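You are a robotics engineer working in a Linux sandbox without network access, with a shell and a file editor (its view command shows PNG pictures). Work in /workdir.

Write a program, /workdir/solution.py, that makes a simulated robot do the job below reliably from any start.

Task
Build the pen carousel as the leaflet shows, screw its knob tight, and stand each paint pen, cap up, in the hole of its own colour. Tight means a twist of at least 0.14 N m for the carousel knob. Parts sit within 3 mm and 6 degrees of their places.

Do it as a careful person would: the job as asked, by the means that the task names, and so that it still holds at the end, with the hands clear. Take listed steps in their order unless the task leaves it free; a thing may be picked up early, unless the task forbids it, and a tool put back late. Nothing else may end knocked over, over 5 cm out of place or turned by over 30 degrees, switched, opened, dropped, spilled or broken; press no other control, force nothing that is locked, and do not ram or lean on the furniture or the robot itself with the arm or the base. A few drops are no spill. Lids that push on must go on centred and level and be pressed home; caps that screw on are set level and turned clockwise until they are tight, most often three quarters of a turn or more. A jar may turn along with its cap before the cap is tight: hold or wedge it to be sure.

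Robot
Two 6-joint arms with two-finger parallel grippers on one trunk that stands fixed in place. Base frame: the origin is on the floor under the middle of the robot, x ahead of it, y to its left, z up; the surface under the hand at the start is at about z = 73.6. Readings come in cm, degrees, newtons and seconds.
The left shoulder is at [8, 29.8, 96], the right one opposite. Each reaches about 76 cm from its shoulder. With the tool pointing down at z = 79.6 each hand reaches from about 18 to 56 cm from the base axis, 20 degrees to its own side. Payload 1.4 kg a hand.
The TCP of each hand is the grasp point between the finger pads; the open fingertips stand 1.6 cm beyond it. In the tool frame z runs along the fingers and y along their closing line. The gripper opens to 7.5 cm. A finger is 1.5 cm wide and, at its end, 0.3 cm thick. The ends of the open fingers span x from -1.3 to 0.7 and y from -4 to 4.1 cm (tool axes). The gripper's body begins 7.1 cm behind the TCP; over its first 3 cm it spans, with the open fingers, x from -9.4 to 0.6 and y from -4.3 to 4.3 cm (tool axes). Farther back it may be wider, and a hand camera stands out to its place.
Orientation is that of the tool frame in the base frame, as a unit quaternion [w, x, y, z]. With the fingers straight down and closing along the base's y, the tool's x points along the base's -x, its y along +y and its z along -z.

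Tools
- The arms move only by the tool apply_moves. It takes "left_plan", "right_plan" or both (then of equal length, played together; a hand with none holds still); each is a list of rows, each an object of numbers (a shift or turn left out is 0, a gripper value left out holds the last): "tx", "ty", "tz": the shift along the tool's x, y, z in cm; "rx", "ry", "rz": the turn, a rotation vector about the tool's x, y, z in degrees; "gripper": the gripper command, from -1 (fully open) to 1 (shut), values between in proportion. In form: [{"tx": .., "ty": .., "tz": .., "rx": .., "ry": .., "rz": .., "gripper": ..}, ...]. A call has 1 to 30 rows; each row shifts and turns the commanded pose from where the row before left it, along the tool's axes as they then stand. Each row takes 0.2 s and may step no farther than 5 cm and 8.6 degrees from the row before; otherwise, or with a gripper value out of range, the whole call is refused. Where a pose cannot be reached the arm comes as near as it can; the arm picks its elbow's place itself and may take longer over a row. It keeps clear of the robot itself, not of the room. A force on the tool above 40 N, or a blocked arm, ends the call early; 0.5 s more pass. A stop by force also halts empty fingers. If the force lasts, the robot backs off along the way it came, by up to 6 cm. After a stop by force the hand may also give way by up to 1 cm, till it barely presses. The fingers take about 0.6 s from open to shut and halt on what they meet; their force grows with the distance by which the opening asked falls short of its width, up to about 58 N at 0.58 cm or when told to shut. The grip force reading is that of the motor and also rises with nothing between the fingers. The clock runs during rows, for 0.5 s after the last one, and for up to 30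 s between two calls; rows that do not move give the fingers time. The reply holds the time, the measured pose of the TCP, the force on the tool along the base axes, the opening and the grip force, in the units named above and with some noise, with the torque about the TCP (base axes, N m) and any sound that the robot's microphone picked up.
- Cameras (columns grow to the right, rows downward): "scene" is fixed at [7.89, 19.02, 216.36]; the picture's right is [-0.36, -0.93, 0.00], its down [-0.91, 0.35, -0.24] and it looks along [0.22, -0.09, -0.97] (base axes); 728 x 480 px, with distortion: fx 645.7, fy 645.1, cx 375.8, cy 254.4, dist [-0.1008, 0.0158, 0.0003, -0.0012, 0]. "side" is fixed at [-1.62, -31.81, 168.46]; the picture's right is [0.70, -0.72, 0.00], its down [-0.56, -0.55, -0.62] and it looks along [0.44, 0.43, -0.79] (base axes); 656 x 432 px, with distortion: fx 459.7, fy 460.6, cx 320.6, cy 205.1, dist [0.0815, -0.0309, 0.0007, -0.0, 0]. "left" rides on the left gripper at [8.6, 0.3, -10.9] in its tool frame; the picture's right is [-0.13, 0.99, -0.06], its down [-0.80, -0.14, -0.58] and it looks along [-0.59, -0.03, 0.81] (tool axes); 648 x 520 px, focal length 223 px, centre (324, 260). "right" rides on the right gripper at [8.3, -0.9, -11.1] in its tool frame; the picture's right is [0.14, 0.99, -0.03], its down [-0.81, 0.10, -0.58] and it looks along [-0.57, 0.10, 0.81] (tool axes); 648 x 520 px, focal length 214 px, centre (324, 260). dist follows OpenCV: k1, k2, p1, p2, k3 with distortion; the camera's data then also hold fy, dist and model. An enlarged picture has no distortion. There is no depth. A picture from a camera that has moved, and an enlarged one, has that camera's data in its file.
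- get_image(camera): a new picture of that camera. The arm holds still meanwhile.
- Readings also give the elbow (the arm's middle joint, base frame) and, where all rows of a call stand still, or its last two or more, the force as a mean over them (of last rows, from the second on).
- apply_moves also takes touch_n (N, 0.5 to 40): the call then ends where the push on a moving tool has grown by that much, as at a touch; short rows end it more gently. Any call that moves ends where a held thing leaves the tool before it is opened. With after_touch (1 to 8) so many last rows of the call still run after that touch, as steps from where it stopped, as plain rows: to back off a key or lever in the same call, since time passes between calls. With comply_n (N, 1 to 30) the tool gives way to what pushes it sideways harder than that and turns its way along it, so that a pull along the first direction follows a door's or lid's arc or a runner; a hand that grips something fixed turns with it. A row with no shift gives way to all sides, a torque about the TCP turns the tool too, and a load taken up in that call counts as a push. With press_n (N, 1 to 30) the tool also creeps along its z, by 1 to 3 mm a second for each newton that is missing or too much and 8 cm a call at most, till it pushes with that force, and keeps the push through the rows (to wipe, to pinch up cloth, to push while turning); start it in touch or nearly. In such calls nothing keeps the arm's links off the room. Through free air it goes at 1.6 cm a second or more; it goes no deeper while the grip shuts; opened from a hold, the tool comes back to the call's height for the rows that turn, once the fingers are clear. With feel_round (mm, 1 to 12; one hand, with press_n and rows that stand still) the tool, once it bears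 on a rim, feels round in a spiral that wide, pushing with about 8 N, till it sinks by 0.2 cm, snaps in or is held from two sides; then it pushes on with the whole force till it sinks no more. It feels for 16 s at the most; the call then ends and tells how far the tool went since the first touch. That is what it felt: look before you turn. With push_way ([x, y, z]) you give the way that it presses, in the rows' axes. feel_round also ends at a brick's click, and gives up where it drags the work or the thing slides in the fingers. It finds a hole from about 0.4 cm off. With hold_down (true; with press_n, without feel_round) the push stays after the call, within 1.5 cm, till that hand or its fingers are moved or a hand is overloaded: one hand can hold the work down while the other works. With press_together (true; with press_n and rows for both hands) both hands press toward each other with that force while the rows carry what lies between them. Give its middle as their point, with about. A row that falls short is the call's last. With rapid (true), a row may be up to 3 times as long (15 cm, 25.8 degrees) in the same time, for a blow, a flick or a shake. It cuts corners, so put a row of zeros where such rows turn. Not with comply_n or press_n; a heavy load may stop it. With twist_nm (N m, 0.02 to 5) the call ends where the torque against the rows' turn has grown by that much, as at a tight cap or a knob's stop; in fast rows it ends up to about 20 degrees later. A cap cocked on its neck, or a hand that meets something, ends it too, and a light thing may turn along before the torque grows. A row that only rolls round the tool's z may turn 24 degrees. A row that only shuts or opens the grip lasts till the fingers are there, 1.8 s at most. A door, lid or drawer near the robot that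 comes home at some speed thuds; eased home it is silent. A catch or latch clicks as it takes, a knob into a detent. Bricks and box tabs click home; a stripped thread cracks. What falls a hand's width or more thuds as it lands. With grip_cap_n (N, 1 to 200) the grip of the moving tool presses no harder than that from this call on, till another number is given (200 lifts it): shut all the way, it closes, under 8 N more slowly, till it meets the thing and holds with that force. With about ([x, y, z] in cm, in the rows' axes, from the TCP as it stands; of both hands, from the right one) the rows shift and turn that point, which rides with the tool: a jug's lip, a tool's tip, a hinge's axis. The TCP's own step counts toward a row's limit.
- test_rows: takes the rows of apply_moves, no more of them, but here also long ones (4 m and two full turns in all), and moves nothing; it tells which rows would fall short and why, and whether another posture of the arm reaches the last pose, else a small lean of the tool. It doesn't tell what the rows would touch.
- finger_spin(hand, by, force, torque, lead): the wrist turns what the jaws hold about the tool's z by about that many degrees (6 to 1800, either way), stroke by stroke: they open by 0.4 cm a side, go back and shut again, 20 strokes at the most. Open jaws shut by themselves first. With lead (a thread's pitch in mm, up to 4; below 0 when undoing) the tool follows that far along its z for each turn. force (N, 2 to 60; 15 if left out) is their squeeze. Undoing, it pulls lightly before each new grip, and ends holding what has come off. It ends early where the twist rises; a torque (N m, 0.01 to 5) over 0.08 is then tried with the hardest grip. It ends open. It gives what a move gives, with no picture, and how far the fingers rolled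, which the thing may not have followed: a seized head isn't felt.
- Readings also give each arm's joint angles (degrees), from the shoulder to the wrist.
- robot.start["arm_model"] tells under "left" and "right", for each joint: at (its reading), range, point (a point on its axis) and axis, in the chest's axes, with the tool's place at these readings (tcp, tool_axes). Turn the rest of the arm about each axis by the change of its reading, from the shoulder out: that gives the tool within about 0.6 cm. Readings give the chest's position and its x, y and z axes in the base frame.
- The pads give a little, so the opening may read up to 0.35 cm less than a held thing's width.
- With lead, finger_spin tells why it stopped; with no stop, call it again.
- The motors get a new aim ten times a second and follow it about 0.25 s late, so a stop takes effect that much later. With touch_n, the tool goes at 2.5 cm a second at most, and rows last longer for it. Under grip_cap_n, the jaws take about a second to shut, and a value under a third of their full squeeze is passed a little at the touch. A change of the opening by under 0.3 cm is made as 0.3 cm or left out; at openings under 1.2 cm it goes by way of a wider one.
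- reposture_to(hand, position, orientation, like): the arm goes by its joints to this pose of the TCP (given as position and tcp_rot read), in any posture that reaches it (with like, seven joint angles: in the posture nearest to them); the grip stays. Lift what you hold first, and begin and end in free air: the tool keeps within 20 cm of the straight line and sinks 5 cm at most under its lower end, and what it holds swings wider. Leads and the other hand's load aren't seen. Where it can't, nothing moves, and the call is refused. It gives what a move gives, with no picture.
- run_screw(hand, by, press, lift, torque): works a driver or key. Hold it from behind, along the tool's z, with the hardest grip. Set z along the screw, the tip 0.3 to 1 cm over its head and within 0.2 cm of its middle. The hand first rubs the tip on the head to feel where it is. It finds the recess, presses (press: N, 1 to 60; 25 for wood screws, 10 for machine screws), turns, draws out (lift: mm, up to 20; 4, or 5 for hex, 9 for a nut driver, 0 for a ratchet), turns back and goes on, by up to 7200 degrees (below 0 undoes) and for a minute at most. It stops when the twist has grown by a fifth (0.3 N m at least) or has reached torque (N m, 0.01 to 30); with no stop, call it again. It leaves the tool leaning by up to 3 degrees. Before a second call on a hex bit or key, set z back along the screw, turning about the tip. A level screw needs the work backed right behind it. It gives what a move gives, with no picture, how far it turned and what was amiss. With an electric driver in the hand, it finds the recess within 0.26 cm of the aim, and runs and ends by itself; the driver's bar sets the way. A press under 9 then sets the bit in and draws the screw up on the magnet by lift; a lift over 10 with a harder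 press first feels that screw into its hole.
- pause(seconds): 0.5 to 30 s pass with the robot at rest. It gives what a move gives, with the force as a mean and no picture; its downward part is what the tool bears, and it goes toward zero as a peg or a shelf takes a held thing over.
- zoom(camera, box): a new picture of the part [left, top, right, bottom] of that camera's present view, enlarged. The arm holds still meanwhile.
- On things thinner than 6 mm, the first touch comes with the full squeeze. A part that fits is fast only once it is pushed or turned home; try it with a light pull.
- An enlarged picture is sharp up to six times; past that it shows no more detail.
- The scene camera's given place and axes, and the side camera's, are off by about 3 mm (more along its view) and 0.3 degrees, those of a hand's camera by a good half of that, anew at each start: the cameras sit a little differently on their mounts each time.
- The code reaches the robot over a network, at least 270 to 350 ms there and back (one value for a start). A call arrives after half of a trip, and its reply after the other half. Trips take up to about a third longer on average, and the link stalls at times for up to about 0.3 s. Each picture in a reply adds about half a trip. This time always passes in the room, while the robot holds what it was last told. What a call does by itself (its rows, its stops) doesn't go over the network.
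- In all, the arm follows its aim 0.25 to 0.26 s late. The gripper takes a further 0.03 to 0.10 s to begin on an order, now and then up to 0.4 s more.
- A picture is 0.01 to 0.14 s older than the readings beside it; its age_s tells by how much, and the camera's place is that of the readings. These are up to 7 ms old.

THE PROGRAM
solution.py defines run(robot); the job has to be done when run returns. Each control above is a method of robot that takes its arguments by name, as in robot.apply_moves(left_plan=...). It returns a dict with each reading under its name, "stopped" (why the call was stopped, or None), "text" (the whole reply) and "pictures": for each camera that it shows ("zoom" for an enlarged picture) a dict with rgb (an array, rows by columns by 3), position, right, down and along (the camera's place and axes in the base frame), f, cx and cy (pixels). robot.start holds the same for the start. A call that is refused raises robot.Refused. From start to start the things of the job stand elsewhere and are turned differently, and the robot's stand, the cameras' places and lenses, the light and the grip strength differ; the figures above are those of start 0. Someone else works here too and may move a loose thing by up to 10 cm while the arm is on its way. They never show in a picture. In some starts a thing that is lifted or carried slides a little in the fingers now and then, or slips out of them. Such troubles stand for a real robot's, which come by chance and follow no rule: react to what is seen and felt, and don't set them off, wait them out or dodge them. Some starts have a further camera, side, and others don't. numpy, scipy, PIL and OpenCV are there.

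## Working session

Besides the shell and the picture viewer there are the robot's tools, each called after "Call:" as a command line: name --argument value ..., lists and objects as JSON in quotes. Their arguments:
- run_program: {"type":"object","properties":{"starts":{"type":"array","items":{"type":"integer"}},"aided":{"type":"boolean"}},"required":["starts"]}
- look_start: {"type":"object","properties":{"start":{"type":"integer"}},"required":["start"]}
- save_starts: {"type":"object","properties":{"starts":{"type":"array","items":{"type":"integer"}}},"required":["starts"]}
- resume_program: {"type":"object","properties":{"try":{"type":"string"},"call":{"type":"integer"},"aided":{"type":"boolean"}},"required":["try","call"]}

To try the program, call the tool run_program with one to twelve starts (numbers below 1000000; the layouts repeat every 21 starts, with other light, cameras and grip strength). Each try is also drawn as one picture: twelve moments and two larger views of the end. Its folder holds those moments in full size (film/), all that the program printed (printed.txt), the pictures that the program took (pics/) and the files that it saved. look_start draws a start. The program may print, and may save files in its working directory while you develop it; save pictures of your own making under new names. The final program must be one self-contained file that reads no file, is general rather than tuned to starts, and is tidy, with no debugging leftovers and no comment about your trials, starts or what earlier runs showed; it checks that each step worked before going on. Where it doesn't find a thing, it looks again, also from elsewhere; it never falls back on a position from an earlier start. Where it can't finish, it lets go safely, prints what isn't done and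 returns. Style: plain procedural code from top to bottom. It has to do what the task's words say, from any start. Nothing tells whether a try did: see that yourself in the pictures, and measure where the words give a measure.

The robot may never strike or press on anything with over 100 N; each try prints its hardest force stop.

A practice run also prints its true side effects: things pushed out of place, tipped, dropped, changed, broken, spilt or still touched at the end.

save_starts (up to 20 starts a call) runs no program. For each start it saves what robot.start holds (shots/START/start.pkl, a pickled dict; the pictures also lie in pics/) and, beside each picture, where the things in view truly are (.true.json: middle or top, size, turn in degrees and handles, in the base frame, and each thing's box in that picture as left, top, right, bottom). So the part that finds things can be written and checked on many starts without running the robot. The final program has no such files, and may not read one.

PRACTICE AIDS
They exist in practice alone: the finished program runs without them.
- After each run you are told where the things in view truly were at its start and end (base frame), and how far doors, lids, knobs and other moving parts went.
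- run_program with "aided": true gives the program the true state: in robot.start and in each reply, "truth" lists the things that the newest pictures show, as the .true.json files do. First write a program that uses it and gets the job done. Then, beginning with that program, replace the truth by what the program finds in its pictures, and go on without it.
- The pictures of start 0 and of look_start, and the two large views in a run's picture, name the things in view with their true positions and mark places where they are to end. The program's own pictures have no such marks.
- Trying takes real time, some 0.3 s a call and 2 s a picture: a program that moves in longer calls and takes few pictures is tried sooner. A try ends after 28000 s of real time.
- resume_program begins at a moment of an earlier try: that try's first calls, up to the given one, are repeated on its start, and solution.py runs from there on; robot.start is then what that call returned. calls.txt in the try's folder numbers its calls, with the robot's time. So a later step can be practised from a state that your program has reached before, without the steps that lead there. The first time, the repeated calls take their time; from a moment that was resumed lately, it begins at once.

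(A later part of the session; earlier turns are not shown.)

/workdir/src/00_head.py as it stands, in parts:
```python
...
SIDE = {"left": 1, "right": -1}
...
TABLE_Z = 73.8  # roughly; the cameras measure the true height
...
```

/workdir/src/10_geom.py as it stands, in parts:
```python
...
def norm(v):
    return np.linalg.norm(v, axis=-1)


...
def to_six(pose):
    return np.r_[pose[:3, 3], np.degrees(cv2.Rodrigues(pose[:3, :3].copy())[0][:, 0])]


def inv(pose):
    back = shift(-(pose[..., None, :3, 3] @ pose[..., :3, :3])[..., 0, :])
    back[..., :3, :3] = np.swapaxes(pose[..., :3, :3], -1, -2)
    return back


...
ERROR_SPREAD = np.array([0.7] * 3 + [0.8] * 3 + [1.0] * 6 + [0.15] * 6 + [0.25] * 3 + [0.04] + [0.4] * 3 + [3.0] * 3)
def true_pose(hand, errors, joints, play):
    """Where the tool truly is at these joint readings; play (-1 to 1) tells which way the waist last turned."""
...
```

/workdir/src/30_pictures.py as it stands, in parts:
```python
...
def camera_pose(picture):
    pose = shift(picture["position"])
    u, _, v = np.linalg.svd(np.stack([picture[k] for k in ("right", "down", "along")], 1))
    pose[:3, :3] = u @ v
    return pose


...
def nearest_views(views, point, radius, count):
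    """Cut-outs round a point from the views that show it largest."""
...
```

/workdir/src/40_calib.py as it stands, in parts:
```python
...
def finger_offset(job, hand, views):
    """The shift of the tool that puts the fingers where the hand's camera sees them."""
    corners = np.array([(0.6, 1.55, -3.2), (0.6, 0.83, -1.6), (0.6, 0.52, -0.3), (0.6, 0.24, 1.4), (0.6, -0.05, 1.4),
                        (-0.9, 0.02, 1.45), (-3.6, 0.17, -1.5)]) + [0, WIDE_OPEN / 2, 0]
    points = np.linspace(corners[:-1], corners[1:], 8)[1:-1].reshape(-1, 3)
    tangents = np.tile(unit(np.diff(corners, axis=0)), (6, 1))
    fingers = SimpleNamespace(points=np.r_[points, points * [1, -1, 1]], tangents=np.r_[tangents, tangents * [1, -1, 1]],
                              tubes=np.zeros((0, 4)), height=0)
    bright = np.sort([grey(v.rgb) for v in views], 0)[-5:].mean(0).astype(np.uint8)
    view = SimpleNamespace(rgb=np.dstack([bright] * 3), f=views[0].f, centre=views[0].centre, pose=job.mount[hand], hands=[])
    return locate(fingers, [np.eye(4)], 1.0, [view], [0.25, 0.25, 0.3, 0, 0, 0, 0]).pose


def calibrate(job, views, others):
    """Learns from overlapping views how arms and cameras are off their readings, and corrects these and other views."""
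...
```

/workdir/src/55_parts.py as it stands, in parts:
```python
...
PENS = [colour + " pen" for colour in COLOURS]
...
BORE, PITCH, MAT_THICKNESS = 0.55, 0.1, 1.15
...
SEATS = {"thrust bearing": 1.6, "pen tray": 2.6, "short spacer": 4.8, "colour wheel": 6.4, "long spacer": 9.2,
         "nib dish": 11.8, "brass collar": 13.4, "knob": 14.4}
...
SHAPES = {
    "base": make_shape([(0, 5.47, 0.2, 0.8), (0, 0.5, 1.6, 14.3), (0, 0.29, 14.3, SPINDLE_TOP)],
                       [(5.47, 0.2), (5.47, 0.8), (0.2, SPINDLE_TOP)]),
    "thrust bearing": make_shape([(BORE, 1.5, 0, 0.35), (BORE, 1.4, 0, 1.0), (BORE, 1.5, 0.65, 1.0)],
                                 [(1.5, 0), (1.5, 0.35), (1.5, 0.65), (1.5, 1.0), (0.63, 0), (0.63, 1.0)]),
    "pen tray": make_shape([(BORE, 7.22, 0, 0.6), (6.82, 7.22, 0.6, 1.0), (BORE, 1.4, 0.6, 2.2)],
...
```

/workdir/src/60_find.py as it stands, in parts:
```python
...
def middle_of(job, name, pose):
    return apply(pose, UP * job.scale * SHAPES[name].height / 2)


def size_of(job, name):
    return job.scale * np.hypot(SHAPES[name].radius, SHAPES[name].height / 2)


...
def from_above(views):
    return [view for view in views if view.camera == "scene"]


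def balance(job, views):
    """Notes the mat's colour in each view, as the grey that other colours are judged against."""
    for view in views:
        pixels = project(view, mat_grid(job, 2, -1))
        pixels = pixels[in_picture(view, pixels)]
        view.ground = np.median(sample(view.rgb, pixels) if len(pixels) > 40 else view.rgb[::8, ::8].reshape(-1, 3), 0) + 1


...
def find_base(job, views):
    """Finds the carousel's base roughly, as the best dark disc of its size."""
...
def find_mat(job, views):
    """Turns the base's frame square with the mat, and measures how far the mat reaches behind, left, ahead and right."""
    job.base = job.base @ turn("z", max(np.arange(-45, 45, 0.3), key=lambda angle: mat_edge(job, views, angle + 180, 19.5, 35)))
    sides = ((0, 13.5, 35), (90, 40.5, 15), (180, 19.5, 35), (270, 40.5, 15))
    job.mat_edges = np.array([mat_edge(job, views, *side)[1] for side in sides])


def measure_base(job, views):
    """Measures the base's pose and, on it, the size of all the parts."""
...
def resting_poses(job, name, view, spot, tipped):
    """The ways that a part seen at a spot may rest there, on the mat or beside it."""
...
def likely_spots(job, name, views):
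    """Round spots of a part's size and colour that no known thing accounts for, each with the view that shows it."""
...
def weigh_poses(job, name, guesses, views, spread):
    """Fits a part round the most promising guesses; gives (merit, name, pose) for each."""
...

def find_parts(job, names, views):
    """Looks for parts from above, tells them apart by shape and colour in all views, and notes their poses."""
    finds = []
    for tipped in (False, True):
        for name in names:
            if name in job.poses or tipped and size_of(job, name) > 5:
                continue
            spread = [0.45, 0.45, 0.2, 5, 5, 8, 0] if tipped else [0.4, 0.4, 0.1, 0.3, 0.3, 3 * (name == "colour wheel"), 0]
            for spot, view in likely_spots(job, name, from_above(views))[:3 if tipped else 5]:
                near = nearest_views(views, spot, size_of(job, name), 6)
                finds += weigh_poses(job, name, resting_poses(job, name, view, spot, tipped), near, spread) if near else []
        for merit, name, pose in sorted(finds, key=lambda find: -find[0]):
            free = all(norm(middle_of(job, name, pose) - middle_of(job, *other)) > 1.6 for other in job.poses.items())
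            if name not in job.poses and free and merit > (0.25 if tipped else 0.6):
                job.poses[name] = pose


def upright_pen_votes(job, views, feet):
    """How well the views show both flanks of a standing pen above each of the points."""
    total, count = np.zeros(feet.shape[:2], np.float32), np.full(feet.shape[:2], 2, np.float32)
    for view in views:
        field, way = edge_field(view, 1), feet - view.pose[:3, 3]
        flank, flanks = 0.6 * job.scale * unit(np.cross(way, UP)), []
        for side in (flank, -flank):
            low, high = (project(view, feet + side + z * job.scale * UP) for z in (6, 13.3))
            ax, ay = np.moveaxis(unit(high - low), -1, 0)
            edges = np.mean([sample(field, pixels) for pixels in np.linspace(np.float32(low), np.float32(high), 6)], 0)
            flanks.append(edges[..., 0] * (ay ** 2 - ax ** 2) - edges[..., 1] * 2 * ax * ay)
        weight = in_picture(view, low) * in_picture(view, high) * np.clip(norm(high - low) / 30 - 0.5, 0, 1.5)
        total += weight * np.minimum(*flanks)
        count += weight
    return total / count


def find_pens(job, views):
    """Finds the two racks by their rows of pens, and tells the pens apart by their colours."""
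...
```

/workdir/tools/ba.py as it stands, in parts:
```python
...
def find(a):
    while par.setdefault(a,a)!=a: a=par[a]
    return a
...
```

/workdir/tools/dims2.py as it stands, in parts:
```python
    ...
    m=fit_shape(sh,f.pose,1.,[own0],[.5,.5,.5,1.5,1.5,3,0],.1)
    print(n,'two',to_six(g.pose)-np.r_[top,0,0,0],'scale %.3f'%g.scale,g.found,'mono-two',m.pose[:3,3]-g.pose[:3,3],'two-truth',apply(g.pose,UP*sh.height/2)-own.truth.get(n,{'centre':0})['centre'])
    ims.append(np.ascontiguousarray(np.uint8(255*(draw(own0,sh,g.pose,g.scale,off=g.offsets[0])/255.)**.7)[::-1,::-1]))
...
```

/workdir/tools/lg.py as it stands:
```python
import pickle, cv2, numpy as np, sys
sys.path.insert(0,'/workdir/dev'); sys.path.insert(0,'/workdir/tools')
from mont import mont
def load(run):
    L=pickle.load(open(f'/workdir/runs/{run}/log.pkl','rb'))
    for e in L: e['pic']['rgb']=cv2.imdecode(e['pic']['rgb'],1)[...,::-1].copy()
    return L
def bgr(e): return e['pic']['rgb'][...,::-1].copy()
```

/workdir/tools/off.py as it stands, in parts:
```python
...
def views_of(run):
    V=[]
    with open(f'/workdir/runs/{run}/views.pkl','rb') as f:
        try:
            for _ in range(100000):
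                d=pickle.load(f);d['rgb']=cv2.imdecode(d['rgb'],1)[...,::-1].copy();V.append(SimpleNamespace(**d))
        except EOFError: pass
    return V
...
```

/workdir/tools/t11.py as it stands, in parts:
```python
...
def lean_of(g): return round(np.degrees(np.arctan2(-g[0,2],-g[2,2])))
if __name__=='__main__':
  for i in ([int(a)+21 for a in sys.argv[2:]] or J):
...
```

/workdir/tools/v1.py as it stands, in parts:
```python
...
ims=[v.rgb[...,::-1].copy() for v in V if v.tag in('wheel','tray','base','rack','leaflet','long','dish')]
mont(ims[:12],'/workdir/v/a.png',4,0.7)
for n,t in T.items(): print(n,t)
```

```bash
cd /workdir && cat src/80_handle.py src/85_knob.py src/88_run.py dev/common.py; cat tools/mk.sh tools/lg.sh tools/mv.sh tools/off.py
```

```text
# ---------------------------------------------------------------- picking up and putting down

def rise(job, hand, height, step=2.0):
    glide(job, hand, [raised(job, hand, aim_of(job, hand), height)], step)


def let_go(job, hand):
    set_fingers(job, hand, gap(job, hand) + 0.9)
    rise(job, hand, 5)


def reach_down(job, hand, tool):
    """Brings the open fingers down round a thing; tells whether nothing was in their way."""
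    glide(job, hand, [lifted(tool, 2.4)], 1.0, touch_n=6)
    if sink_to(job, hand, tool, 0.1) < 0.5:
        return True
    rise(job, hand, 4)
    return False


def pick_up(job, hold):
    """Takes a close look at a thing, grips it and lifts it a little; tells whether the hand then holds it."""
    hand, name, planned = hold.hand, hold.name, hold.tool @ hold.grip
    opening = min(width_of(job, name) + np.clip(hold.room + 0.4, 0.8, 2), WIDE_OPEN)
    if not (park(job, OTHER[hand]) and travel(job, hand, raised(job, hand, hold.tool, 8.5), opening)):
        return False
    guess = spun_like(planned, job.poses.pop(name))
    views = [close_view(job, hand, name, guess)]
    glide(job, hand, [lifted(hold.tool, 3.3)], 1.5)
    views.append(close_view(job, hand, name, guess))
    tilt, spin = (0.7, 4 * (name == "colour wheel")) if guess[2, 2] > 0.998 else (5, 5)
    pose = sighted(job, name, [guess], views, [0.35, 0.35, 0.2, tilt, tilt, spin, 0])
    if pose is None:
        return False
    tool = spun_like(pose, planned) @ inv(hold.grip)
    if not reach_down(job, hand, tool):
        return False
    hold.grip = inv(tool_now(job, hand)) @ pose
    set_fingers(job, hand, 0, grip_cap_n=GRIP_FORCE)
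    if not holding(job, hold):
        let_go(job, hand)
        return False
    rise(job, hand, 4, 0.8)
    return holding(job, hold)


def measure_grip(job, load, view, doubt):
    """Sees how a thing sits in the fingers: as thought, to within a doubt (cm), or else slid or swung along the pads."""
    back = inv(tool_now(job, load.hand))
    view = altered(view, pose=back @ view.pose, hands=[(np.eye(4), gap(job, load.hand) + 0.6)])
    screens, spin = [(shape, back @ pose) for shape, pose in screens_for(job, load.name)], 0.7 + 2 * (load.name == "colour wheel")
    shape = altered(SHAPES[load.name], pivot=HOLDS[load.name][1] + 0.5)
    fits = [locate(shape, [load.grip], job.scale, [view], [slide, doubt, slide, spin, pivot, spin, 0], screens)
            for slide, pivot in ((doubt, 4 * doubt), (0.5, 0.4), (0.5, 10))]
    to_beat = 0
    for fit in fits:
        if fit.found[0] > 0.22 and fit.length > to_beat:
            load.grip, to_beat = fit.pose, 1.18 * fit.length


def lower(job, hand, tool, foot):
    """Lowers the tool to a pose, wiggling the foot of its load in where it catches; tells whether it got there."""
    catches, stride = 0, 0.9
    for step in range(16):
        left, caught = apply(tool, foot) - apply(tool_now(job, hand), foot), held_up(job, hand)
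        if -left[2] < 0.25 + 0.02 * step + 0.3 * bool(caught):
            return True
        if catches > 4 or gap(job, hand) < 0.5 or norm(left[:2]) > 0.8:
            break
        if caught:
            catches, stride = catches + 1, 0.9
            spiral = (0.3 + 0.1 * catches) * np.sin(np.linspace(0, np.pi, 25))[:, None] * heading(45.0 * np.arange(25))
            send(job, hand, shift(spiral - 0.6 * UP) @ read_pose(job.reply, hand))
        else:
            glide(job, hand, [shift(max(left[2], -stride) * job.base[:3, 2]) @ aim_of(job, hand)], 0.4, touch_n=5)
            stride *= 2
    return False


def carry_over(job, load, site):
    """Carries a thing to above a site and sees how it sits by then; gives the hold for setting it down, or None."""
    for _ in range(3):
        hold = best_holds(job, load.hand, load.name, site, load.grip[None])[0]
        if hold.cost == np.inf or not travel(job, load.hand, lifted(hold.tool, site.clear), load=load):
            return None
        view = close_view(job, load.hand, load.name, tool_now(job, load.hand) @ load.grip)
        measure_grip(job, load, view, 0.15)
        if norm((load.grip - hold.grip)[:3, 3]) < 0.8 and angle_between(load.grip[:3, 2], hold.grip[:3, 2]) < 6:
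            break
    return hold


def set_in(job, load, site):
    """Brings a thing into a site without letting go; tells whether it got there."""
    hand, hold = load.hand, carry_over(job, load, site)
    if hold is None:
        return False
    target, axis = hold.tool @ hold.grip, job.base[:3, 2]

    def tool_above(height):
        return shift(height * axis) @ spun_like(target, tool_now(job, hand) @ load.grip) @ inv(load.grip)

    glide(job, hand, [tool_above(site.clear - 0.3), tool_above(site.entry + 1.6)], 1.0, touch_n=6)
    if site.holder:
        view = look_at(job, hand, middle_of(job, load.name, site.pose) + site.entry * axis, size_of(job, load.name) + 2.5)
        measure_grip(job, load, view, 0.03)
    if site.holder == "colour wheel":
        wheel = job.poses[site.holder]
        seen = sighted(job, site.holder, [wheel], [view], [0.1, 0.1, 0.05, 0, 0, 1.5, 0])
        if seen is not None:
            target = seen @ inv(wheel) @ target
            site.pose = note_wheel(job, seen) @ site.pose
    sink_to(job, hand, tool_above(site.entry + 0.45), 0.09 if site.holder else 0.3, load.grip[:3, 3])
    return lower(job, hand, tool_above(hold.early + 0.05), load.grip[:3, 3])


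def put_down(job, load, site):
    """Sets a thing down at a site or, failing that, at a spare one; lets go and sees where it then is."""
    hand, name = load.hand, load.name
    for attempt in range(7):
        if attempt > 2:
            site = min(spare_sites(job, name, attempt > 4), default=site,
                       key=lambda spare: best_holds(job, hand, name, spare, load.grip[None])[0].cost + RANDOM.uniform())
        if set_in(job, load, site) or not holding(job, load):
            break
        rise(job, hand, 2)
    else:
        nudge(job, hand, (job.mat_z - tool_now(job, hand)[2, 3]) * UP, touch_n=5)
    if name == "knob" and site.holder and holding(job, load):
        start_thread(job, hand)
    released = tool_now(job, hand) @ load.grip
    guesses = [spun_like(site.pose, released), released]
    let_go(job, hand)
    slide, spin = (0.08, 0) if site.holder else (0.4, 5)
    for _ in range(2):
        view = close_view(job, hand, name, guesses[0])
        pose = sighted(job, name, guesses, [view], [slide, slide, 0.25, 1, 1, 6 if name == "colour wheel" else spin, 0])
        if pose is not None:
            job.poses[name] = pose
            break
        rise(job, hand, 4)


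def bring(job, name, sites_of):
    """Puts a thing at one of the sites that a function lists for it; tells whether it was seen there in the end."""
    searches, aside = 0, []
    for job.setbacks in range(12):
        if name not in job.poses:
            searches += 1
            search(job, name, searches > 1)
            if name not in job.poses and searches > 3:
                break
            continue
        goals, pose = sites_of(job, name), job.poses[name]
        for goal in goals:
            if norm((pose - goal.pose)[:3, 3]) < 0.55 and angle_between(pose[:3, 2], goal.pose[:3, 2]) < 5:
                job.poses[name] = spun_like(goal.pose, pose)
                return all(bring(job, pen, rack_sites) for pen in aside)
        hold, site = plan_move(job, name, goals)
        if hold is None:
            pens = [pen for pen in PENS if pen in job.poses and name in SEATS and norm((job.poses[pen] - pose)[:2, 3]) < 15]
            aside += sorted(pens, key=lambda pen: norm((job.poses[pen] - pose)[:2, 3]))[:1]
            if not (pens and bring(job, aside[-1], wheel_sites)):
                del job.poses[name]
        elif pick_up(job, hold):
            searches = 0
            motion = follow_wheel(job) if site.holder == "colour wheel" else None
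            put_down(job, hold, site if motion is None else site_at(job, name, motion @ site.pose, site.holder, site.entry, site.slack))
    return False


# ---------------------------------------------------------------- screwing the knob

def turn_on_spindle(job, hand, angle, step=8.0, **options):
    """Turns a hand about the spindle, as far as the arm allows; tells whether nothing stopped it."""
    angles = np.linspace(0, angle, int(abs(angle) / step) + 2)[1:]
    poses = job.base @ turn("z", angles) @ inv(job.base) @ aim_of(job, hand)
    poses = poses[:np.cumprod(np.isfinite(strain(job, hand, poses) + strain(job, hand, lifted(poses, 3)))).sum()]
    return send(job, hand, reading_for(job, hand, poses), **options)


def start_thread(job, hand):
    """Presses the knob lightly onto its stud and gives it a first turn."""
    nudge(job, hand, -0.9 * UP, 0.3)
    turn_on_spindle(job, hand, -80, 5)
    nudge(job, hand, np.clip(tool_now(job, hand)[2, 3] - aim_of(job, hand)[2, 3], 0, 1) * UP)


def best_stroke(job):
    """The hand that can turn the knob farthest in one go, with its poses along that stroke, 10 degrees apart."""
    usable = (LEANS >= 0) & (LEANS <= 55)
    grips, strokes = grips_for(job, "knob", higher=0.15)[usable], []
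    for hand in SIDE:
        facing = turn("z", bearing_of(job.base[:3, 3] - shoulder(hand)))
        tools = spun_like(job.poses["knob"], facing) @ SPINS @ inv(grips)[:, None]
        fine = np.isfinite(strain(job, hand, lifted(tools, -1), 1.5) + strain(job, hand, lifted(tools, 3), 1.5))
        for lean, poses, row in zip(LEANS[usable], tools, fine):
            before, after = np.cumprod(row[17:9:-1]).sum(), np.cumprod(row[18:26]).sum()
            merit = before + after - strain(job, hand, poses[18]) - ((lean - 22) / 12) ** 2
            strokes.append((merit, hand, poses[18 - before:18 + after]))
    return max(strokes, key=lambda stroke: stroke[0])[1:]


def twist(job, hand):
    return job.reply[hand + "_wrist_torque"][2]


def final_twist(job, hand, stroke, force):
    """Turns the knob on in small steps; gives the torque that it took, beyond that of the empty hand."""
    readings = []
    set_fingers(job, hand, width_of(job, "knob") + 1.5)
    start = stroke[max(len(stroke) // 2 - 4, 0)]
    turn_on_spindle(job, hand, wrap(bearing_of(start[:3, 1]) - bearing_of(aim_of(job, hand)[:3, 1])))
    for step in range(19):
        if step == 5:
            set_fingers(job, hand, 0, grip_cap_n=force)
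        turn_on_spindle(job, hand, -4, 3)
        readings.append(twist(job, hand))
        taken = np.mean(sorted(readings[5:] + [0, 0, 0])[-3:]) - np.mean(readings[:5])
        if step > 6 and taken > TIGHT + 0.08:
            break
    return taken


def tighten(job):
    """Screws the knob down stroke by stroke; tells whether it then is tight and seen on its seat."""
    hand, stroke = best_stroke(job)
    opening, force, tight = width_of(job, "knob") + 1.5, GRIP_FORCE, False
    seat = job.base @ shift(job.scale * SEATS["knob"] * UP)
    if len(stroke) < 3 or not (park(job, OTHER[hand]) and travel(job, hand, lifted(stroke[0], 3), opening)):
        return False
    travel_left, angle = job.poses.pop("knob")[2, 3] - seat[2, 3], 10 * (len(stroke) - 1)
    for turned in np.arange(0, 16, angle / 360):
        sunk = min(PITCH * turned, travel_left)
        glide(job, hand, [lifted(stroke[0], -sunk)], 1.0)
        set_fingers(job, hand, 0, grip_cap_n=force)
        if gap(job, hand) < 2:
            break
        if turned < 1.2:
            nudge(job, hand, -0.6 * UP)
        free = turn_on_spindle(job, hand, -angle, twist_nm=0.2)
        if turned > 3 and (not free or twist(job, hand) > 0.15):
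            taken = final_twist(job, hand, stroke, force)
            tight = taken > TIGHT + 0.04
            force = min(force + 6 * (taken > 0.09), 50)
        if tight:
            break
        set_fingers(job, hand, opening)
        turn_on_spindle(job, hand, wrap(bearing_of(stroke[0][:3, 1]) - bearing_of(aim_of(job, hand)[:3, 1]) - 90) + 90)
    let_go(job, hand)
    pose = sighted(job, "knob", [seat, lifted(seat, 0.8)], [close_view(job, hand, "knob", seat)], [0.08, 0.08, 0.25, 1, 1, 0, 0])
    if pose is not None:
        job.poses["knob"] = pose
    return tight and pose is not None and pose[2, 3] < seat[2, 3] + 0.45


# ---------------------------------------------------------------- the job

def new_job(robot):
    lenses = robot.start["pictures"]
    job = SimpleNamespace(robot=robot, lenses=lenses, joints={}, play=dict.fromkeys(SIDE, 0.0), poses={}, racks=[],
                          errors=dict.fromkeys(SIDE, 0 * ERROR_SPREAD), scale=1.0, mat_z=TABLE_Z + MAT_THICKNESS, setbacks=0)
    job.command = {hand: read_pose(robot.start, hand) for hand in SIDE}
    job.mount = {camera: inv(job.command.get(camera, np.eye(4))) @ camera_pose(lenses[camera]) for camera in [*SIDE, "scene"]}
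    job.true_mount = dict(job.mount)
    take_readings(job, robot.start)
    return job


def do_job(job):
    """Goes through the leaflet's steps; gives what isn't done."""
    if not survey(job):
        return "nothing is built: the base or the pens were not found"
    for name in SEATS:
        if not bring(job, name, home_sites):
            return f"the {name} and all that follows it are not in place"
    if not any((("knob" in job.poses or bring(job, "knob", home_sites)) and tighten(job)) for _ in range(3)):
        return "the knob is not tight and the pens are not in place"
    if not any(all(park(job, hand) for hand in SIDE) and follow_wheel(job) is not None for _ in range(3)):
        return "the wheel's colours were not seen and the pens are not in place"
    left_over = []
    for step in (PENS[:6], PENS[6:]):
        left_over += [pen for pen in sorted(step, key=lambda pen: job.poses.get(pen, job.base)[1, 3]) if not bring(job, pen, home_sites)]
    return left_over and "not in place: " + ", ".join(left_over)


def run(robot):
    job = new_job(robot)
    undone = do_job(job)
    if job.racks:
        for hand in SIDE:
            park(job, hand)
    print("Not done: " + undone if undone else "The carousel is built, its knob is tight and the pens stand in their holes.")


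# ---- dev helpers
import pickle, time, faulthandler, resource, os, traceback
np.set_printoptions(precision=2, suppress=True, linewidth=200)
try: resource.setrlimit(resource.RLIMIT_CPU, (900, 920))
except ValueError: pass
_fh = open('hang.txt', 'w')
def watchdog(seconds): faulthandler.dump_traceback_later(seconds, exit=True, file=_fh)
watchdog(9000)
DEV = SimpleNamespace(calls=0, views=0, truth={}, t0=time.time(), job=None, aim=None)
def log(*a):
    with open('log.txt', 'a') as f: print(f'[{DEV.calls} v{DEV.views - 1}]', *[round(float(x), 2) if isinstance(x, (float, np.floating)) else x for x in a], file=f)
class Proxy:
    def __init__(s, robot): s.r = robot; s.start = robot.start; s.Refused = robot.Refused
    def __getattr__(s, name):
        def call(**kw):
            r = getattr(s.r, name)(**kw); DEV.calls += 1
            for t in r.get('truth') or []: DEV.truth[t['name'].replace(' paint', '')] = dict(t, at=DEV.calls)
            if 'left_position' in r:
                with open('moves.txt', 'a') as f:
                    for h in SIDE:
                        if h + '_plan' in kw or kw.get('hand') == h:
                            more = {k: v for k, v in r.items() if not k.startswith(('left_', 'right_', 'chest')) and k not in ('t', 'text', 'pictures', 'stopped', 'truth') and 'joints allow' not in k}
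                            print(DEV.calls, h[0], len(kw.get(h + '_plan', [])), {k: v for k, v in kw.items() if 'plan' not in k} or '', r[h + '_position'], 'lag', (DEV.job.command[h] - read_pose(r, h))[:3, 3], 'F', r.get(h + '_mean force', r[h + '_force']), 'M', r[h + '_wrist_torque'], 'gap', r[h + '_finger_gap'], r[h + '_gripper_force'], ('miss', apply(tool_at(DEV.job, h, read_pose(r, h)), DEV.aim[1]) - apply(*DEV.aim))[1] if DEV.aim else '', r['stopped'] or '', more or '', file=f)
                            if r['stopped'] or more: log('  !!', r['stopped'], more)
            return r
        return call
_take_view = take_view
def take_view(job, camera, box=None):
    view = _take_view(job, camera, box)
    d = dict(vars(view)); d['rgb'] = cv2.imencode('.jpg', view.rgb[..., ::-1], [cv2.IMWRITE_JPEG_QUALITY, 97, cv2.IMWRITE_JPEG_SAMPLING_FACTOR, cv2.IMWRITE_JPEG_SAMPLING_FACTOR_444])[1]; d['tag'] = DEV.calls; d['truth'] = dict(DEV.truth)
    with open('views.pkl', 'ab') as f: pickle.dump(d, f)
    view.index = DEV.views; DEV.views += 1
    return view
def checkpoint(job, name):
    with open('cps.pkl', 'ab') as f: pickle.dump(({k: v for k, v in vars(job).items() if k not in ('robot', 'lenses', 'reply')}, DEV.calls, name), f)
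def restore(robot, run, call):
    job = SimpleNamespace(robot=Proxy(robot), lenses=pickle.load(open(f'/workdir/runs/{run}/lenses.pkl', 'rb')), reply=robot.start); DEV.job = job
    pickle.dump(job.lenses, open('lenses.pkl', 'wb'))
    with open(f'/workdir/runs/{run}/cps.pkl', 'rb') as f:
        for _ in range(1000):
            d, DEV.calls, name = pickle.load(f)
            if DEV.calls == call: vars(job).update(d); return job
def vs_truth(name, pose):
    t = DEV.truth.get(name)
    return f"truth d{middle_of(DEV.job, name, pose) - t['centre']} tilt {t['tilt']}" if t and t['at'] == DEV.calls else ''
def spy(after=None, before=None):
    def deco(name):
        f = globals()[name]
        def g(*a, **k):
            pre = before(*a, **k) if before else None
            r = f(*a, **k)
            if after: after(r, pre, *a, **k)
            return r
        globals()[name] = g
    return deco
def _lean(g): return round(np.degrees(np.arctan2(-g[0, 2], -g[2, 2])))
def _new(job, pre, robot): job.robot = Proxy(robot); DEV.job = job; pickle.dump(job.lenses, open('lenses.pkl', 'wb'))
spy(_new)('new_job')
DEV.fits = []
spy(lambda r, pre, *a, **k: DEV.fits.append(r))('locate')
spy(lambda r, pre, *a: log('bundle miss', r[1], len(a[2])))('adjust_bundle')
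spy(lambda r, pre, job: (checkpoint(job, 'survey'), log('survey', r, r and (to_six(job.base), round(job.scale, 3), job.mat_edges, [n for n in [*SEATS, *PENS] if n not in job.poses]))))('survey')
spy(lambda r, pre, job, n, f: log('done' if r else 'FAILED', n, 'tries', job.setbacks, 'cpu', time.process_time(), 'wall', time.time() - DEV.t0, 'MB', resource.getrusage(0).ru_maxrss // 1000),
    lambda job, n, f: (checkpoint(job, n), log('BRING', n, f.__name__)))('bring')
spy(lambda r, pre, job, n, goals: log(' plan', r[0] and (r[0].hand, _lean(r[0].grip), round(float(r[0].cost), 1), round(float(r[0].room), 1), r[1].holder, r[1].pose[:3, 3])))('plan_move')
spy(lambda r, pre, job, n, guesses, views, spread: log('  sighted' if r is not None else '  UNSEEN', n, views[-1].camera[0], DEV.fits[-1].found, 'moved', middle_of(job, n, DEV.fits[-1].pose) - middle_of(job, n, guesses[0]), to_six(inv(guesses[0]) @ DEV.fits[-1].pose)[3:], vs_truth(n, DEV.fits[-1].pose)))('sighted')
spy(lambda r, pre, job, load, view, spreads: log('  grip' if load.grip is DEV.fits[-3].pose else '  GRIP', np.array([f.found[0] for f in DEV.fits[-3:]]), np.array([round(f.length, 1) for f in DEV.fits[-3:]]), 'moved', (tool_now(job, load.hand) @ (load.grip - pre))[:3, 3], to_six(load.grip @ inv(pre))[3:], 'gap', gap(job, load.hand), vs_truth(load.name, tool_now(job, load.hand) @ load.grip)), lambda job, load, *a: load.grip)('measure_grip')
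spy(lambda r, pre, job, hand, tool, foot: log('  lowered' if r else '  STUCK', DEV.calls - pre, apply(tool_now(job, hand), foot) - apply(tool, foot)), lambda *a: DEV.calls)('lower')
spy(lambda r, pre, job, hand, tool: r or log('  BLOCKED', (tool_now(job, hand) - tool)[:3, 3]))('reach_down')
spy(lambda r, pre, *a, **k: r or log('  NO TRAVEL'))('travel')
spy(lambda r, pre, job, hold: r or log('  NO PICK gap', gap(job, hold.hand)))('pick_up')
spy(lambda r, pre, job, n, thorough: log(' SEARCH', n, thorough, n in job.poses and (job.poses[n][:3, 3], job.poses[n][:3, 2], vs_truth(n, job.poses[n]))), lambda job, n, t: checkpoint(job, 'search'))('search')
spy(lambda r, pre, job, hand, stroke, force: log('  final twist', r, force))('final_twist')
spy(lambda r, pre, job: log('tightened', r, DEV.calls - pre[1]), lambda job: (checkpoint(job, 'tighten'), DEV.calls))('tighten')
spy(lambda r, pre, job: log('  wheel turned', None if r is None else to_six(r)[5]))('follow_wheel')
spy(lambda r, pre, job: (checkpoint(job, 'end'), log('END', r)))('do_job')
def _aim(a): DEV.aim = a
spy(lambda *a, **k: _aim(None), lambda job, hand, pose, within, point=(0, 0, 0): _aim((pose, point)))('sink_to')
spy(lambda *a, **k: _aim(None), lambda job, hand, tool, foot: _aim((tool, foot)))('lower')
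import fcntl, ctypes
_lock = open('/tmp/heavy%d.lock' % (os.getpid() % 2), 'w')
def _unlock(*a, **k): ctypes.CDLL('libc.so.6').malloc_trim(0); fcntl.flock(_lock, fcntl.LOCK_UN)
for _n in ('calibrate', 'measure_base', 'find_pens', 'find_parts', 'plan_move'): spy(_unlock, lambda *a, **k: fcntl.flock(_lock, fcntl.LOCK_EX))(_n)
#!/bin/sh
cd /workdir; cat src/[0-8]*.py dev/common.py "$@" > solution.py; python3 -m py_compile solution.py
#!/bin/bash
# log of a run, tidy
grep -v "!! None" /workdir/runs/$1/log.txt | sed 's/{"\(left\|right\) joints.*//; s/the force on the tool changed.*/FORCE/' | cut -c1-${2:-190}
#!/bin/bash
sed 's/{"\(left\|right\) joints.*//; s/the force on the tool changed.*/FORCE/' /workdir/runs/$1/moves.txt | awk -v a=$2 -v b=$3 '$1>=a && $1<=b' | cut -c1-200
import sys,glob,time,pickle; sys.path.insert(0,'/workdir/tools')
import numpy as np
from lg import load,mont
np.set_printoptions(precision=2, suppress=True, linewidth=200)
for _f in sorted(glob.glob('/workdir/src/[0-8]*.py')): exec(compile(open(_f).read(),_f,'exec'))
from scipy.spatial.transform import Rotation
def rpose(h,r):
    q=r[h+'_tcp_rot'];P=shift(r[h+'_position']);P[:3,:3]=Rotation.from_quat(list(q[1:])+[q[0]]).as_matrix();return P
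def survey_data(i,calibrated=True):
    L=load(f'S{i}');job=SimpleNamespace(mount={'scene':camera_pose(L[0]['pic'])},z=75.,scale=1.)
    for h in SIDE:
        M=[inv(rpose(h,e['read']))@camera_pose(e['pic']) for e in L if e['cam']==h and e['tag']=='cal']
        job.mount[h]=M[0]@to_pose(np.mean([to_six(inv(M[0])@m) for m in M],0))
    V=[];last={'left':75,'right':-75};play={}
    for e in L[1:]:
        c=e['pic'];v=SimpleNamespace(camera=e['cam'],rgb=c['rgb'],pose=camera_pose(c),f=c['f'],centre=np.array([c['cx'],c['cy']])-.5,tag=e['tag'],hands=[])
        if v.camera in SIDE:
            h=v.camera;v.joints=arm_joints(h,v.pose@inv(job.mount[h]))
            if e['tag']=='cal': play[h]=np.sign(v.joints[0]-last[h]);last[h]=v.joints[0]
            v.play=play[h]
        V.append(v)
    T={t['name']:t for t in L[0]['truth']}
    if calibrated:
        u=pickle.load(open(f'/workdir/runs/S{i}/cal.pkl','rb'))
        for v,p in zip(V,view_poses(job,V,u)):
            v.pose=p
            if v.camera in SIDE: v.hands=[(p@inv(job.mount[v.camera]),7.5)]
        job.errors=dict(zip(SIDE,u[:-6].reshape(2,-1)))
    return job,V,T
def views_of(run):
    V=[]
    with open(f'/workdir/runs/{run}/views.pkl','rb') as f:
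        try:
            for _ in range(100000):
                d=pickle.load(f);d['rgb']=cv2.imdecode(d['rgb'],1)[...,::-1].copy();V.append(SimpleNamespace(**d))
        except EOFError: pass
    return V
def B(v): return v.rgb[...,::-1].copy()
def rectify(v,P,a,b,ra,rb,k=40,off=(0,0,0),gamma=0.6):
    A,Bb=np.meshgrid(np.arange(ra[0],ra[1],1/k),np.arange(rb[0],rb[1],1/k))
    pts=np.zeros(A.shape+(3,))+off;pts[...,a]=A;pts[...,b]=Bb
    im=np.uint8(255*(sample(B(v),project(v,apply(P,pts)))/255.)**gamma)
    for x in range(ra[0],ra[1]):
        cv2.putText(im,str(x),(int((x-ra[0])*k),10),0,.4,(0,0,255),1)
        for y in range(rb[0],rb[1]): cv2.circle(im,(int((x-ra[0])*k),int((y-rb[0])*k)),3 if x==y==0 else 1,(0,0,255),-1)
    for y in range(rb[0],rb[1]): cv2.putText(im,str(y),(0,int((y-rb[0])*k)+4),0,.4,(0,0,255),1)
    return im
def draw(v,shape,pose,scale=1.,im=None,off=0,col=(0,0,255),screens=()):
    im=B(v) if im is None else im
    p,n=outline(shape,sized(pose,scale),v,screens)
    for u in project(v,apply(sized(pose,scale),p))+off: cv2.circle(im,(int(u[0]*16),int(u[1]*16)),18,col,-1,cv2.LINE_AA,4)
    return im
def tri(obs):
    A=np.zeros((3,3));b=np.zeros(3)
    for v,u in obs:
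        w=rays(v,u);M=np.eye(3)-np.outer(w,w);A+=M;b+=M@v.pose[:3,3]
    p=np.linalg.solve(A,b);return p,np.array([norm(project(v,p)-u) for v,u in obs])
def in_tool(view, tool):
    w = SimpleNamespace(**vars(view)); w.pose = inv(tool) @ view.pose; w.hands = [(inv(tool) @ t, g) for t, g in view.hands]; return w
def job_at(run,call=None,name=None):
    with open(f'/workdir/runs/{run}/cps.pkl','rb') as f:
        for _ in range(1000):
            d,c,n=pickle.load(f)
            if c==call or n==name: return SimpleNamespace(**d,lenses=pickle.load(open(f'/workdir/runs/{run}/lenses.pkl','rb')),reply={'left_finger_gap':4,'right_finger_gap':4})
```

```bash
cd /workdir && sed -i 's/tubes=np.zeros((0, 4)), height=0)/tubes=np.zeros((0, 4)), pivot=0)/' src/40_calib.py && ls runs | tail -20 && ls runs/019_start42 && cat > tools/t30.py <<'EOF'
# offline survey replay on fresh run folders
from off import *
def replay(run):
    V=views_of(run); L=pickle.load(open(f'/workdir/runs/{run}/lenses.pkl','rb'))
    return V,L
if __name__=='__main__':
    V,L=replay('019_start42')
    for i,v in enumerate(V): print(i,v.camera,v.rgb.shape,round(v.f),v.tag)
    print(L.keys(), L['left'].keys())
EOF
cd tools && export OPENBLAS_NUM_THREADS=1 && python3 t30.py
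```

```text
S21
S22
S23
S24
S25
S26
S27
S28
S29
S30
S31
S32
S33
S34
S35
S36
S37
S38
S39
S40
calls.txt
film
film.png
hang.txt
lenses.pkl
log.txt
moves.txt
pics
printed.txt
solution.py
views.pkl
0 scene (479, 728, 3) 540 3
1 scene (479, 728, 3) 1365 4
2 scene (479, 728, 3) 1416 5
3 scene (479, 728, 3) 1433 6
4 scene (479, 728, 3) 1450 7
5 scene (479, 728, 3) 1468 8
6 scene (479, 728, 3) 1520 9
7 scene (479, 728, 3) 1552 10
8 scene (479, 728, 3) 1569 11
9 scene (479, 728, 3) 1606 12
10 left (520, 648, 3) 245 14
11 left (520, 648, 3) 245 16
12 left (520, 648, 3) 245 18
13 left (520, 648, 3) 245 20
14 left (520, 648, 3) 992 21
15 left (520, 648, 3) 245 23
16 left (520, 648, 3) 245 25
17 left (520, 648, 3) 245 27
18 left (520, 648, 3) 245 29
19 left (520, 648, 3) 245 31
20 left (520, 648, 3) 736 32
21 left (520, 648, 3) 245 34
22 left (520, 648, 3) 245 36
23 left (520, 648, 3) 245 38
24 right (520, 648, 3) 214 41
25 right (520, 648, 3) 214 43
26 right (520, 648, 3) 214 45
27 right (520, 648, 3) 214 47
28 right (520, 648, 3) 860 48
29 right (520, 648, 3) 214 50
30 right (520, 648, 3) 214 52
31 right (520, 648, 3) 214 54
32 right (520, 648, 3) 214 56
33 right (520, 648, 3) 214 58
34 right (520, 648, 3) 579 59
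35 right (520, 648, 3) 214 61
36 right (520, 648, 3) 214 63
37 right (520, 648, 3) 214 65
dict_keys(['scene', 'right', 'left', 'side']) dict_keys(['position', 'right', 'down', 'along', 'f', 'cx', 'cy', 'age_s', 'rgb'])
```

```bash
cd /workdir && cat > tools/t30.py <<'EOF'
# offline survey replay on fresh run folders
from off import *
import off
def replay(run, verbose=True):
    V=views_of(run)[:38]; L=pickle.load(open(f'/workdir/runs/{run}/lenses.pkl','rb'))
    job=SimpleNamespace(lenses=L,joints={},play=dict.fromkeys(SIDE,0.),poses={},racks=[],errors=dict.fromkeys(SIDE,0*ERROR_SPREAD),scale=1.,mat_z=TABLE_Z+MAT_THICKNESS,setbacks=0)
    job.mount={'scene':camera_pose(L['scene'])}
    for h in SIDE:
        v=[v for v in V if v.camera==h][0]
        job.mount[h]=inv(true_pose(h,0*ERROR_SPREAD,v.joints,v.play))@v.pose
    job.true_mount=dict(job.mount)
    whole=V[0]; above=V[1:10]; rest=[v for v in V[10:] if v.camera in SIDE]
    plain=[v for v in rest if abs(v.f-L[v.camera]['f'])<1]; enl=[v for v in rest if abs(v.f-L[v.camera]['f'])>=1][:4]
    t=time.process_time()
    assert find_base(job,[whole]); find_mat(job,[whole])
    ok=calibrate(job,above+plain,enl+[whole]); t1=time.process_time()
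    ok2=measure_base(job,above+plain+enl)
    find_mat(job,above); balance(job,above+plain+[whole]); job.ground=whole.ground
    find_pens(job,above+plain); find_parts(job,list(SEATS),above+plain+[whole])
    T={k:t for k,t in V[-1].truth.items()}
    d={n:middle_of(job,n,p)-T[n]['centre'] for n,p in job.poses.items() if n in T}
    m=np.median(list(d.values()),0)
    print(run,ok,ok2,'scale %.3f'%job.scale,'fingers',*[to_six(job.mount[h]@inv(job.true_mount[h]))[:3] for h in SIDE],'missing',[n for n in [*SEATS,*PENS] if n not in job.poses],'off',m,'worst',max((round(norm(x-m),2),n) for n,x in d.items()),'cpu %.0f %.0f'%(t1-t,time.process_time()-t1),flush=True)
    return job,V,plain
if __name__=='__main__':
    for r in sys.argv[1:]: replay(r)
EOF
cd tools && export OPENBLAS_NUM_THREADS=1 && (python3 t30.py 019_start4{2,3,4,5} & python3 t30.py 019_start4{6,7,8,9}; wait)
```

```text
019_start42 True True scale 1.000 fingers [ 0.   -0.13  0.14] [ 0.05  0.03 -0.17] missing [] off [ 0.07 -0.33  0.24] worst (np.float64(0.48), 'blue pen') cpu 10 15
019_start46 True True scale 0.936 fingers [-0.05 -0.01  0.08] [ 0.    0.13 -0.06] missing [] off [-0.53 -0.31 -0.19] worst (np.float64(0.35), 'yellow pen') cpu 10 16
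019_start43 True True scale 0.996 fingers [-0.08 -0.03 -0.17] [ 0.1   0.03 -0.03] missing [] off [-0.29 -0.21 -0.1 ] worst (np.float64(0.27), 'orange pen') cpu 10 17
019_start47 True True scale 1.016 fingers [ 0.4   0.08 -0.47] [-0.08  0.14  0.06] missing [] off [-0.4   0.25 -0.07] worst (np.float64(0.23), 'pink pen') cpu 10 16
019_start44 True True scale 1.053 fingers [-0.19  0.06  0.1 ] [ 0.25 -0.28 -0.  ] missing [] off [-0.15 -0.22  0.17] worst (np.float64(0.26), 'yellow pen') cpu 10 15
019_start48 True True scale 0.939 fingers [-0.01  0.03 -0.27] [-0.07 -0.04  0.13] missing [] off [-0.35 -0.01  0.18] worst (np.float64(0.19), 'yellow pen') cpu 10 19
019_start49 True True scale 0.964 fingers [-0.34 -0.22  0.18] [-0.06 -0.04  0.14] missing [] off [-0.49 -0.3   0.06] worst (np.float64(0.25), 'orange pen') cpu 9 17
019_start45 True True scale 1.070 fingers [ 0.04 -0.11 -0.01] [ 0.31 -0.14 -0.2 ] missing [] off [-0.19  0.09  0.13] worst (np.float64(52.75), 'short spacer') cpu 10 21
```

```bash
cd /workdir/tools && export OPENBLAS_NUM_THREADS=1 && cat > t31.py <<'EOF'
from t30 import *
_w=off.weigh_poses
def w(job,name,g,views,spread):
    r=_w(job,name,g,views,spread)
    if name==sys.argv[2]: print(name,[(round(m,2),middle_of(job,n,p),round(p[2,2],2)) for m,n,p in r])
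    return r
off.weigh_poses=w
job,V,plain=replay(sys.argv[1])
print(V[-1].truth[sys.argv[2]])
pickle.dump((job,V),open('/tmp/jv.pkl','wb'))
c=np.array(V[-1].truth[sys.argv[2]]['centre'])
ims=[]
for pt in (c,middle_of(job,sys.argv[2],job.poses[sys.argv[2]])):
    n=nearest_views(V[:10]+plain,pt,2,6)
    ims+=[cv2.resize(B(v),(200,200)) for v in n]+[np.zeros((200,200,3),np.uint8)]*(6-len(n))
cv2.imwrite('/workdir/v/a.png',np.vstack([np.hstack(ims[:6]),np.hstack(ims[6:])]))
EOF
python3 t31.py 019_start45 "short spacer"
```

```text
short spacer [(np.float64(0.47), array([32.34, 25.98, 75.72]), np.float64(1.0))]
short spacer [(np.float64(0.16), array([32.89, 16.28, 75.08]), np.float64(1.0))]
short spacer [(np.float64(0.35), array([49.82, 31.36, 75.44]), np.float64(1.0))]
short spacer [(np.float64(0.18), array([46.3 , 43.19, 75.54]), np.float64(1.0))]
short spacer [(np.float64(0.1), array([49.68, 41.97, 75.42]), np.float64(1.0))]
short spacer [(np.float64(-0.03), array([33.  , 16.34, 75.21]), np.float64(0.04)), (np.float64(-0.03), array([32.93, 16.28, 75.35]), np.float64(-0.0)), (np.float64(-0.05), array([33.04, 16.32, 75.22]), np.float64(-0.08))]
short spacer [(np.float64(0.23), array([49.97, 31.35, 76.17]), np.float64(-0.29)), (np.float64(0.15), array([50.31, 31.56, 75.77]), np.float64(-0.3)), (np.float64(0.09), array([49.73, 31.03, 75.68]), np.float64(0.21))]
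short spacer [(np.float64(0.04), array([46.99, 43.17, 75.87]), np.float64(-0.31)), (np.float64(-0.1), array([46.6 , 42.9 , 75.83]), np.float64(0.08)), (np.float64(-0.05), array([46.1 , 43.31, 75.57]), np.float64(0.21))]
019_start45 True True scale 1.070 fingers [ 0.04 -0.11 -0.01] [ 0.32 -0.14 -0.2 ] missing [] off [-0.19  0.09  0.13] worst (np.float64(52.77), 'short spacer') cpu 10 22
{'name': 'short spacer', 'centre': [53.1, -21.4, 75.3], 'size': [2.1, 2.1, 1.7], 'yaw': -128.0, 'tilt': 0, 'foot_top_z': [74.4, 76.1], 'at': 66}
```

View /workdir/v/a.png

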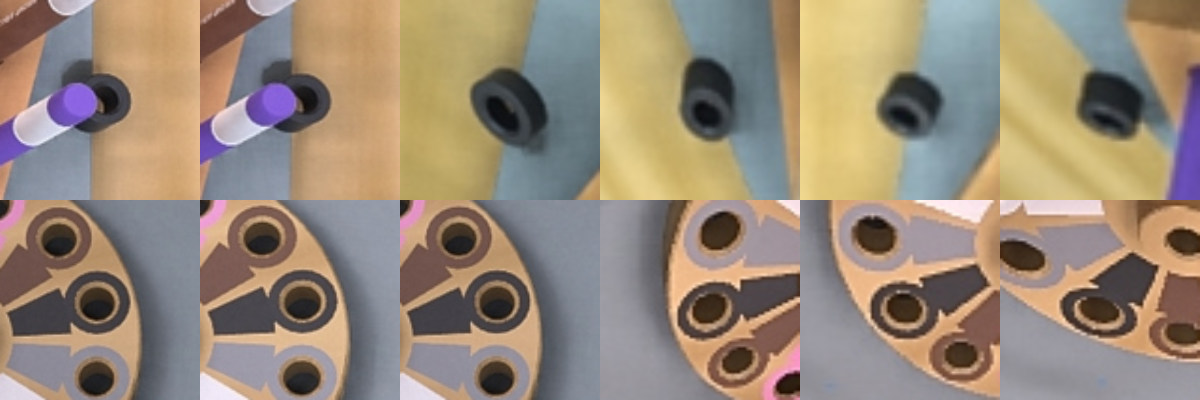

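```bash
cd /workdir && python3 - <<'EOF'
import re
p='src/60_find.py'; s=open(p).read()
old=s[s.index('def find_parts('):s.index('def upright_pen_votes')]
new='''def find_parts(job, names, views):
    """Looks for parts, first from above, tells them apart by shape and colour in all views, and notes their poses."""
    finds = []
    for spotters, tipped in ((from_above(views), False), (views, False), (views, True)):
        for name in names:
            if name in job.poses or tipped and size_of(job, name) > 5:
                continue
            spread = [0.45, 0.45, 0.2, 5, 5, 8, 0] if tipped else [0.4, 0.4, 0.1, 0.3, 0.3, 3 * (name == "colour wheel"), 0]
            for spot, view in likely_spots(job, name, spotters)[:3 if tipped else 5]:
                near = nearest_views(views, spot, size_of(job, name), 6)
                finds += weigh_poses(job, name, resting_poses(job, name, view, spot, tipped), near, spread) if near else []
        for merit, name, pose in sorted(finds, key=lambda find: -find[0]):
            free = all(norm(middle_of(job, name, pose) - middle_of(job, *other)) > min(size_of(job, other[0]), SHAPES[other[0]].radius + 0.6)
                       for other in job.poses.items())
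            if name not in job.poses and free and merit > (0.25 if tipped else 0.6):
                job.poses[name] = pose


'''
s=s.replace(old,new); open(p,'w').write(s)
EOF
cd tools && export OPENBLAS_NUM_THREADS=1 && (python3 t31.py 019_start45 "short spacer" & python3 t30.py 019_start4{3,8,9}; wait)
```

```text
019_start43 True True scale 0.996 fingers [-0.08 -0.03 -0.17] [ 0.1   0.03 -0.03] missing [] off [-0.29 -0.21 -0.1 ] worst (np.float64(0.27), 'orange pen') cpu 10 25
short spacer [(np.float64(0.47), array([32.34, 25.98, 75.72]), np.float64(1.0))]
short spacer [(np.float64(0.16), array([32.89, 16.28, 75.08]), np.float64(1.0))]
short spacer [(np.float64(0.35), array([49.82, 31.36, 75.44]), np.float64(1.0))]
short spacer [(np.float64(0.18), array([46.3 , 43.19, 75.54]), np.float64(1.0))]
short spacer [(np.float64(0.1), array([49.68, 41.97, 75.42]), np.float64(1.0))]
short spacer [(np.float64(0.52), array([ 52.97, -21.13,  75.38]), np.float64(1.0)), (np.float64(0.38), array([ 53.55, -21.3 ,  74.65]), np.float64(1.0))]
short spacer [(np.float64(0.01), array([33.43, 27.09, 75.25]), np.float64(1.0))]
short spacer [(np.float64(-0.21), array([51.52, 69.35, 74.27]), np.float64(1.0))]
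short spacer [(np.float64(0.44), array([ 52.9 , -21.09,  75.53]), np.float64(1.0))]
short spacer [(np.float64(0.13), array([32.88, 16.33, 75.2 ]), np.float64(1.0))]
short spacer [(np.float64(0.43), array([ 53.07, -21.18,  75.24]), np.float64(0.99)), (np.float64(0.45), array([ 53.1 , -21.17,  75.21]), np.float64(0.95)), (np.float64(0.42), array([ 53.1 , -21.2 ,  75.21]), np.float64(0.99))]
short spacer [(np.float64(0.22), array([32.48, 26.32, 75.65]), np.float64(-0.01)), (np.float64(0.23), array([32.73, 26.18, 75.24]), np.float64(-0.01)), (np.float64(0.16), array([32.31, 26.24, 75.94]), np.float64(0.08))]
short spacer [(np.float64(-0.23), array([52.22, 70.19, 74.99]), np.float64(0.15)), (np.float64(-0.23), array([52.38, 70.31, 74.8 ]), np.float64(0.11)), (np.float64(-0.2), array([52.13, 70.09, 73.97]), np.float64(-0.15))]
019_start45 True True scale 1.070 fingers [ 0.04 -0.11 -0.01] [ 0.32 -0.14 -0.2 ] missing [] off [-0.17  0.09  0.12] worst (np.float64(0.37), 'teal pen') cpu 11 36
{'name': 'short spacer', 'centre': [53.1, -21.4, 75.3], 'size': [2.1, 2.1, 1.7], 'yaw': -128.0, 'tilt': 0, 'foot_top_z': [74.4, 76.1], 'at': 66}
019_start48 True True scale 0.939 fingers [-0.01  0.03 -0.27] [-0.07 -0.04  0.13] missing [] off [-0.35 -0.01  0.18] worst (np.float64(0.19), 'yellow pen') cpu 10 28
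019_start49 True True scale 0.964 fingers [-0.34 -0.22  0.18] [-0.06 -0.04  0.14] missing [] off [-0.49 -0.3   0.06] worst (np.float64(0.27), 'short spacer') cpu 9 24
```

```bash
cd /workdir && tools/mk.sh
```

```text
(no output)
```

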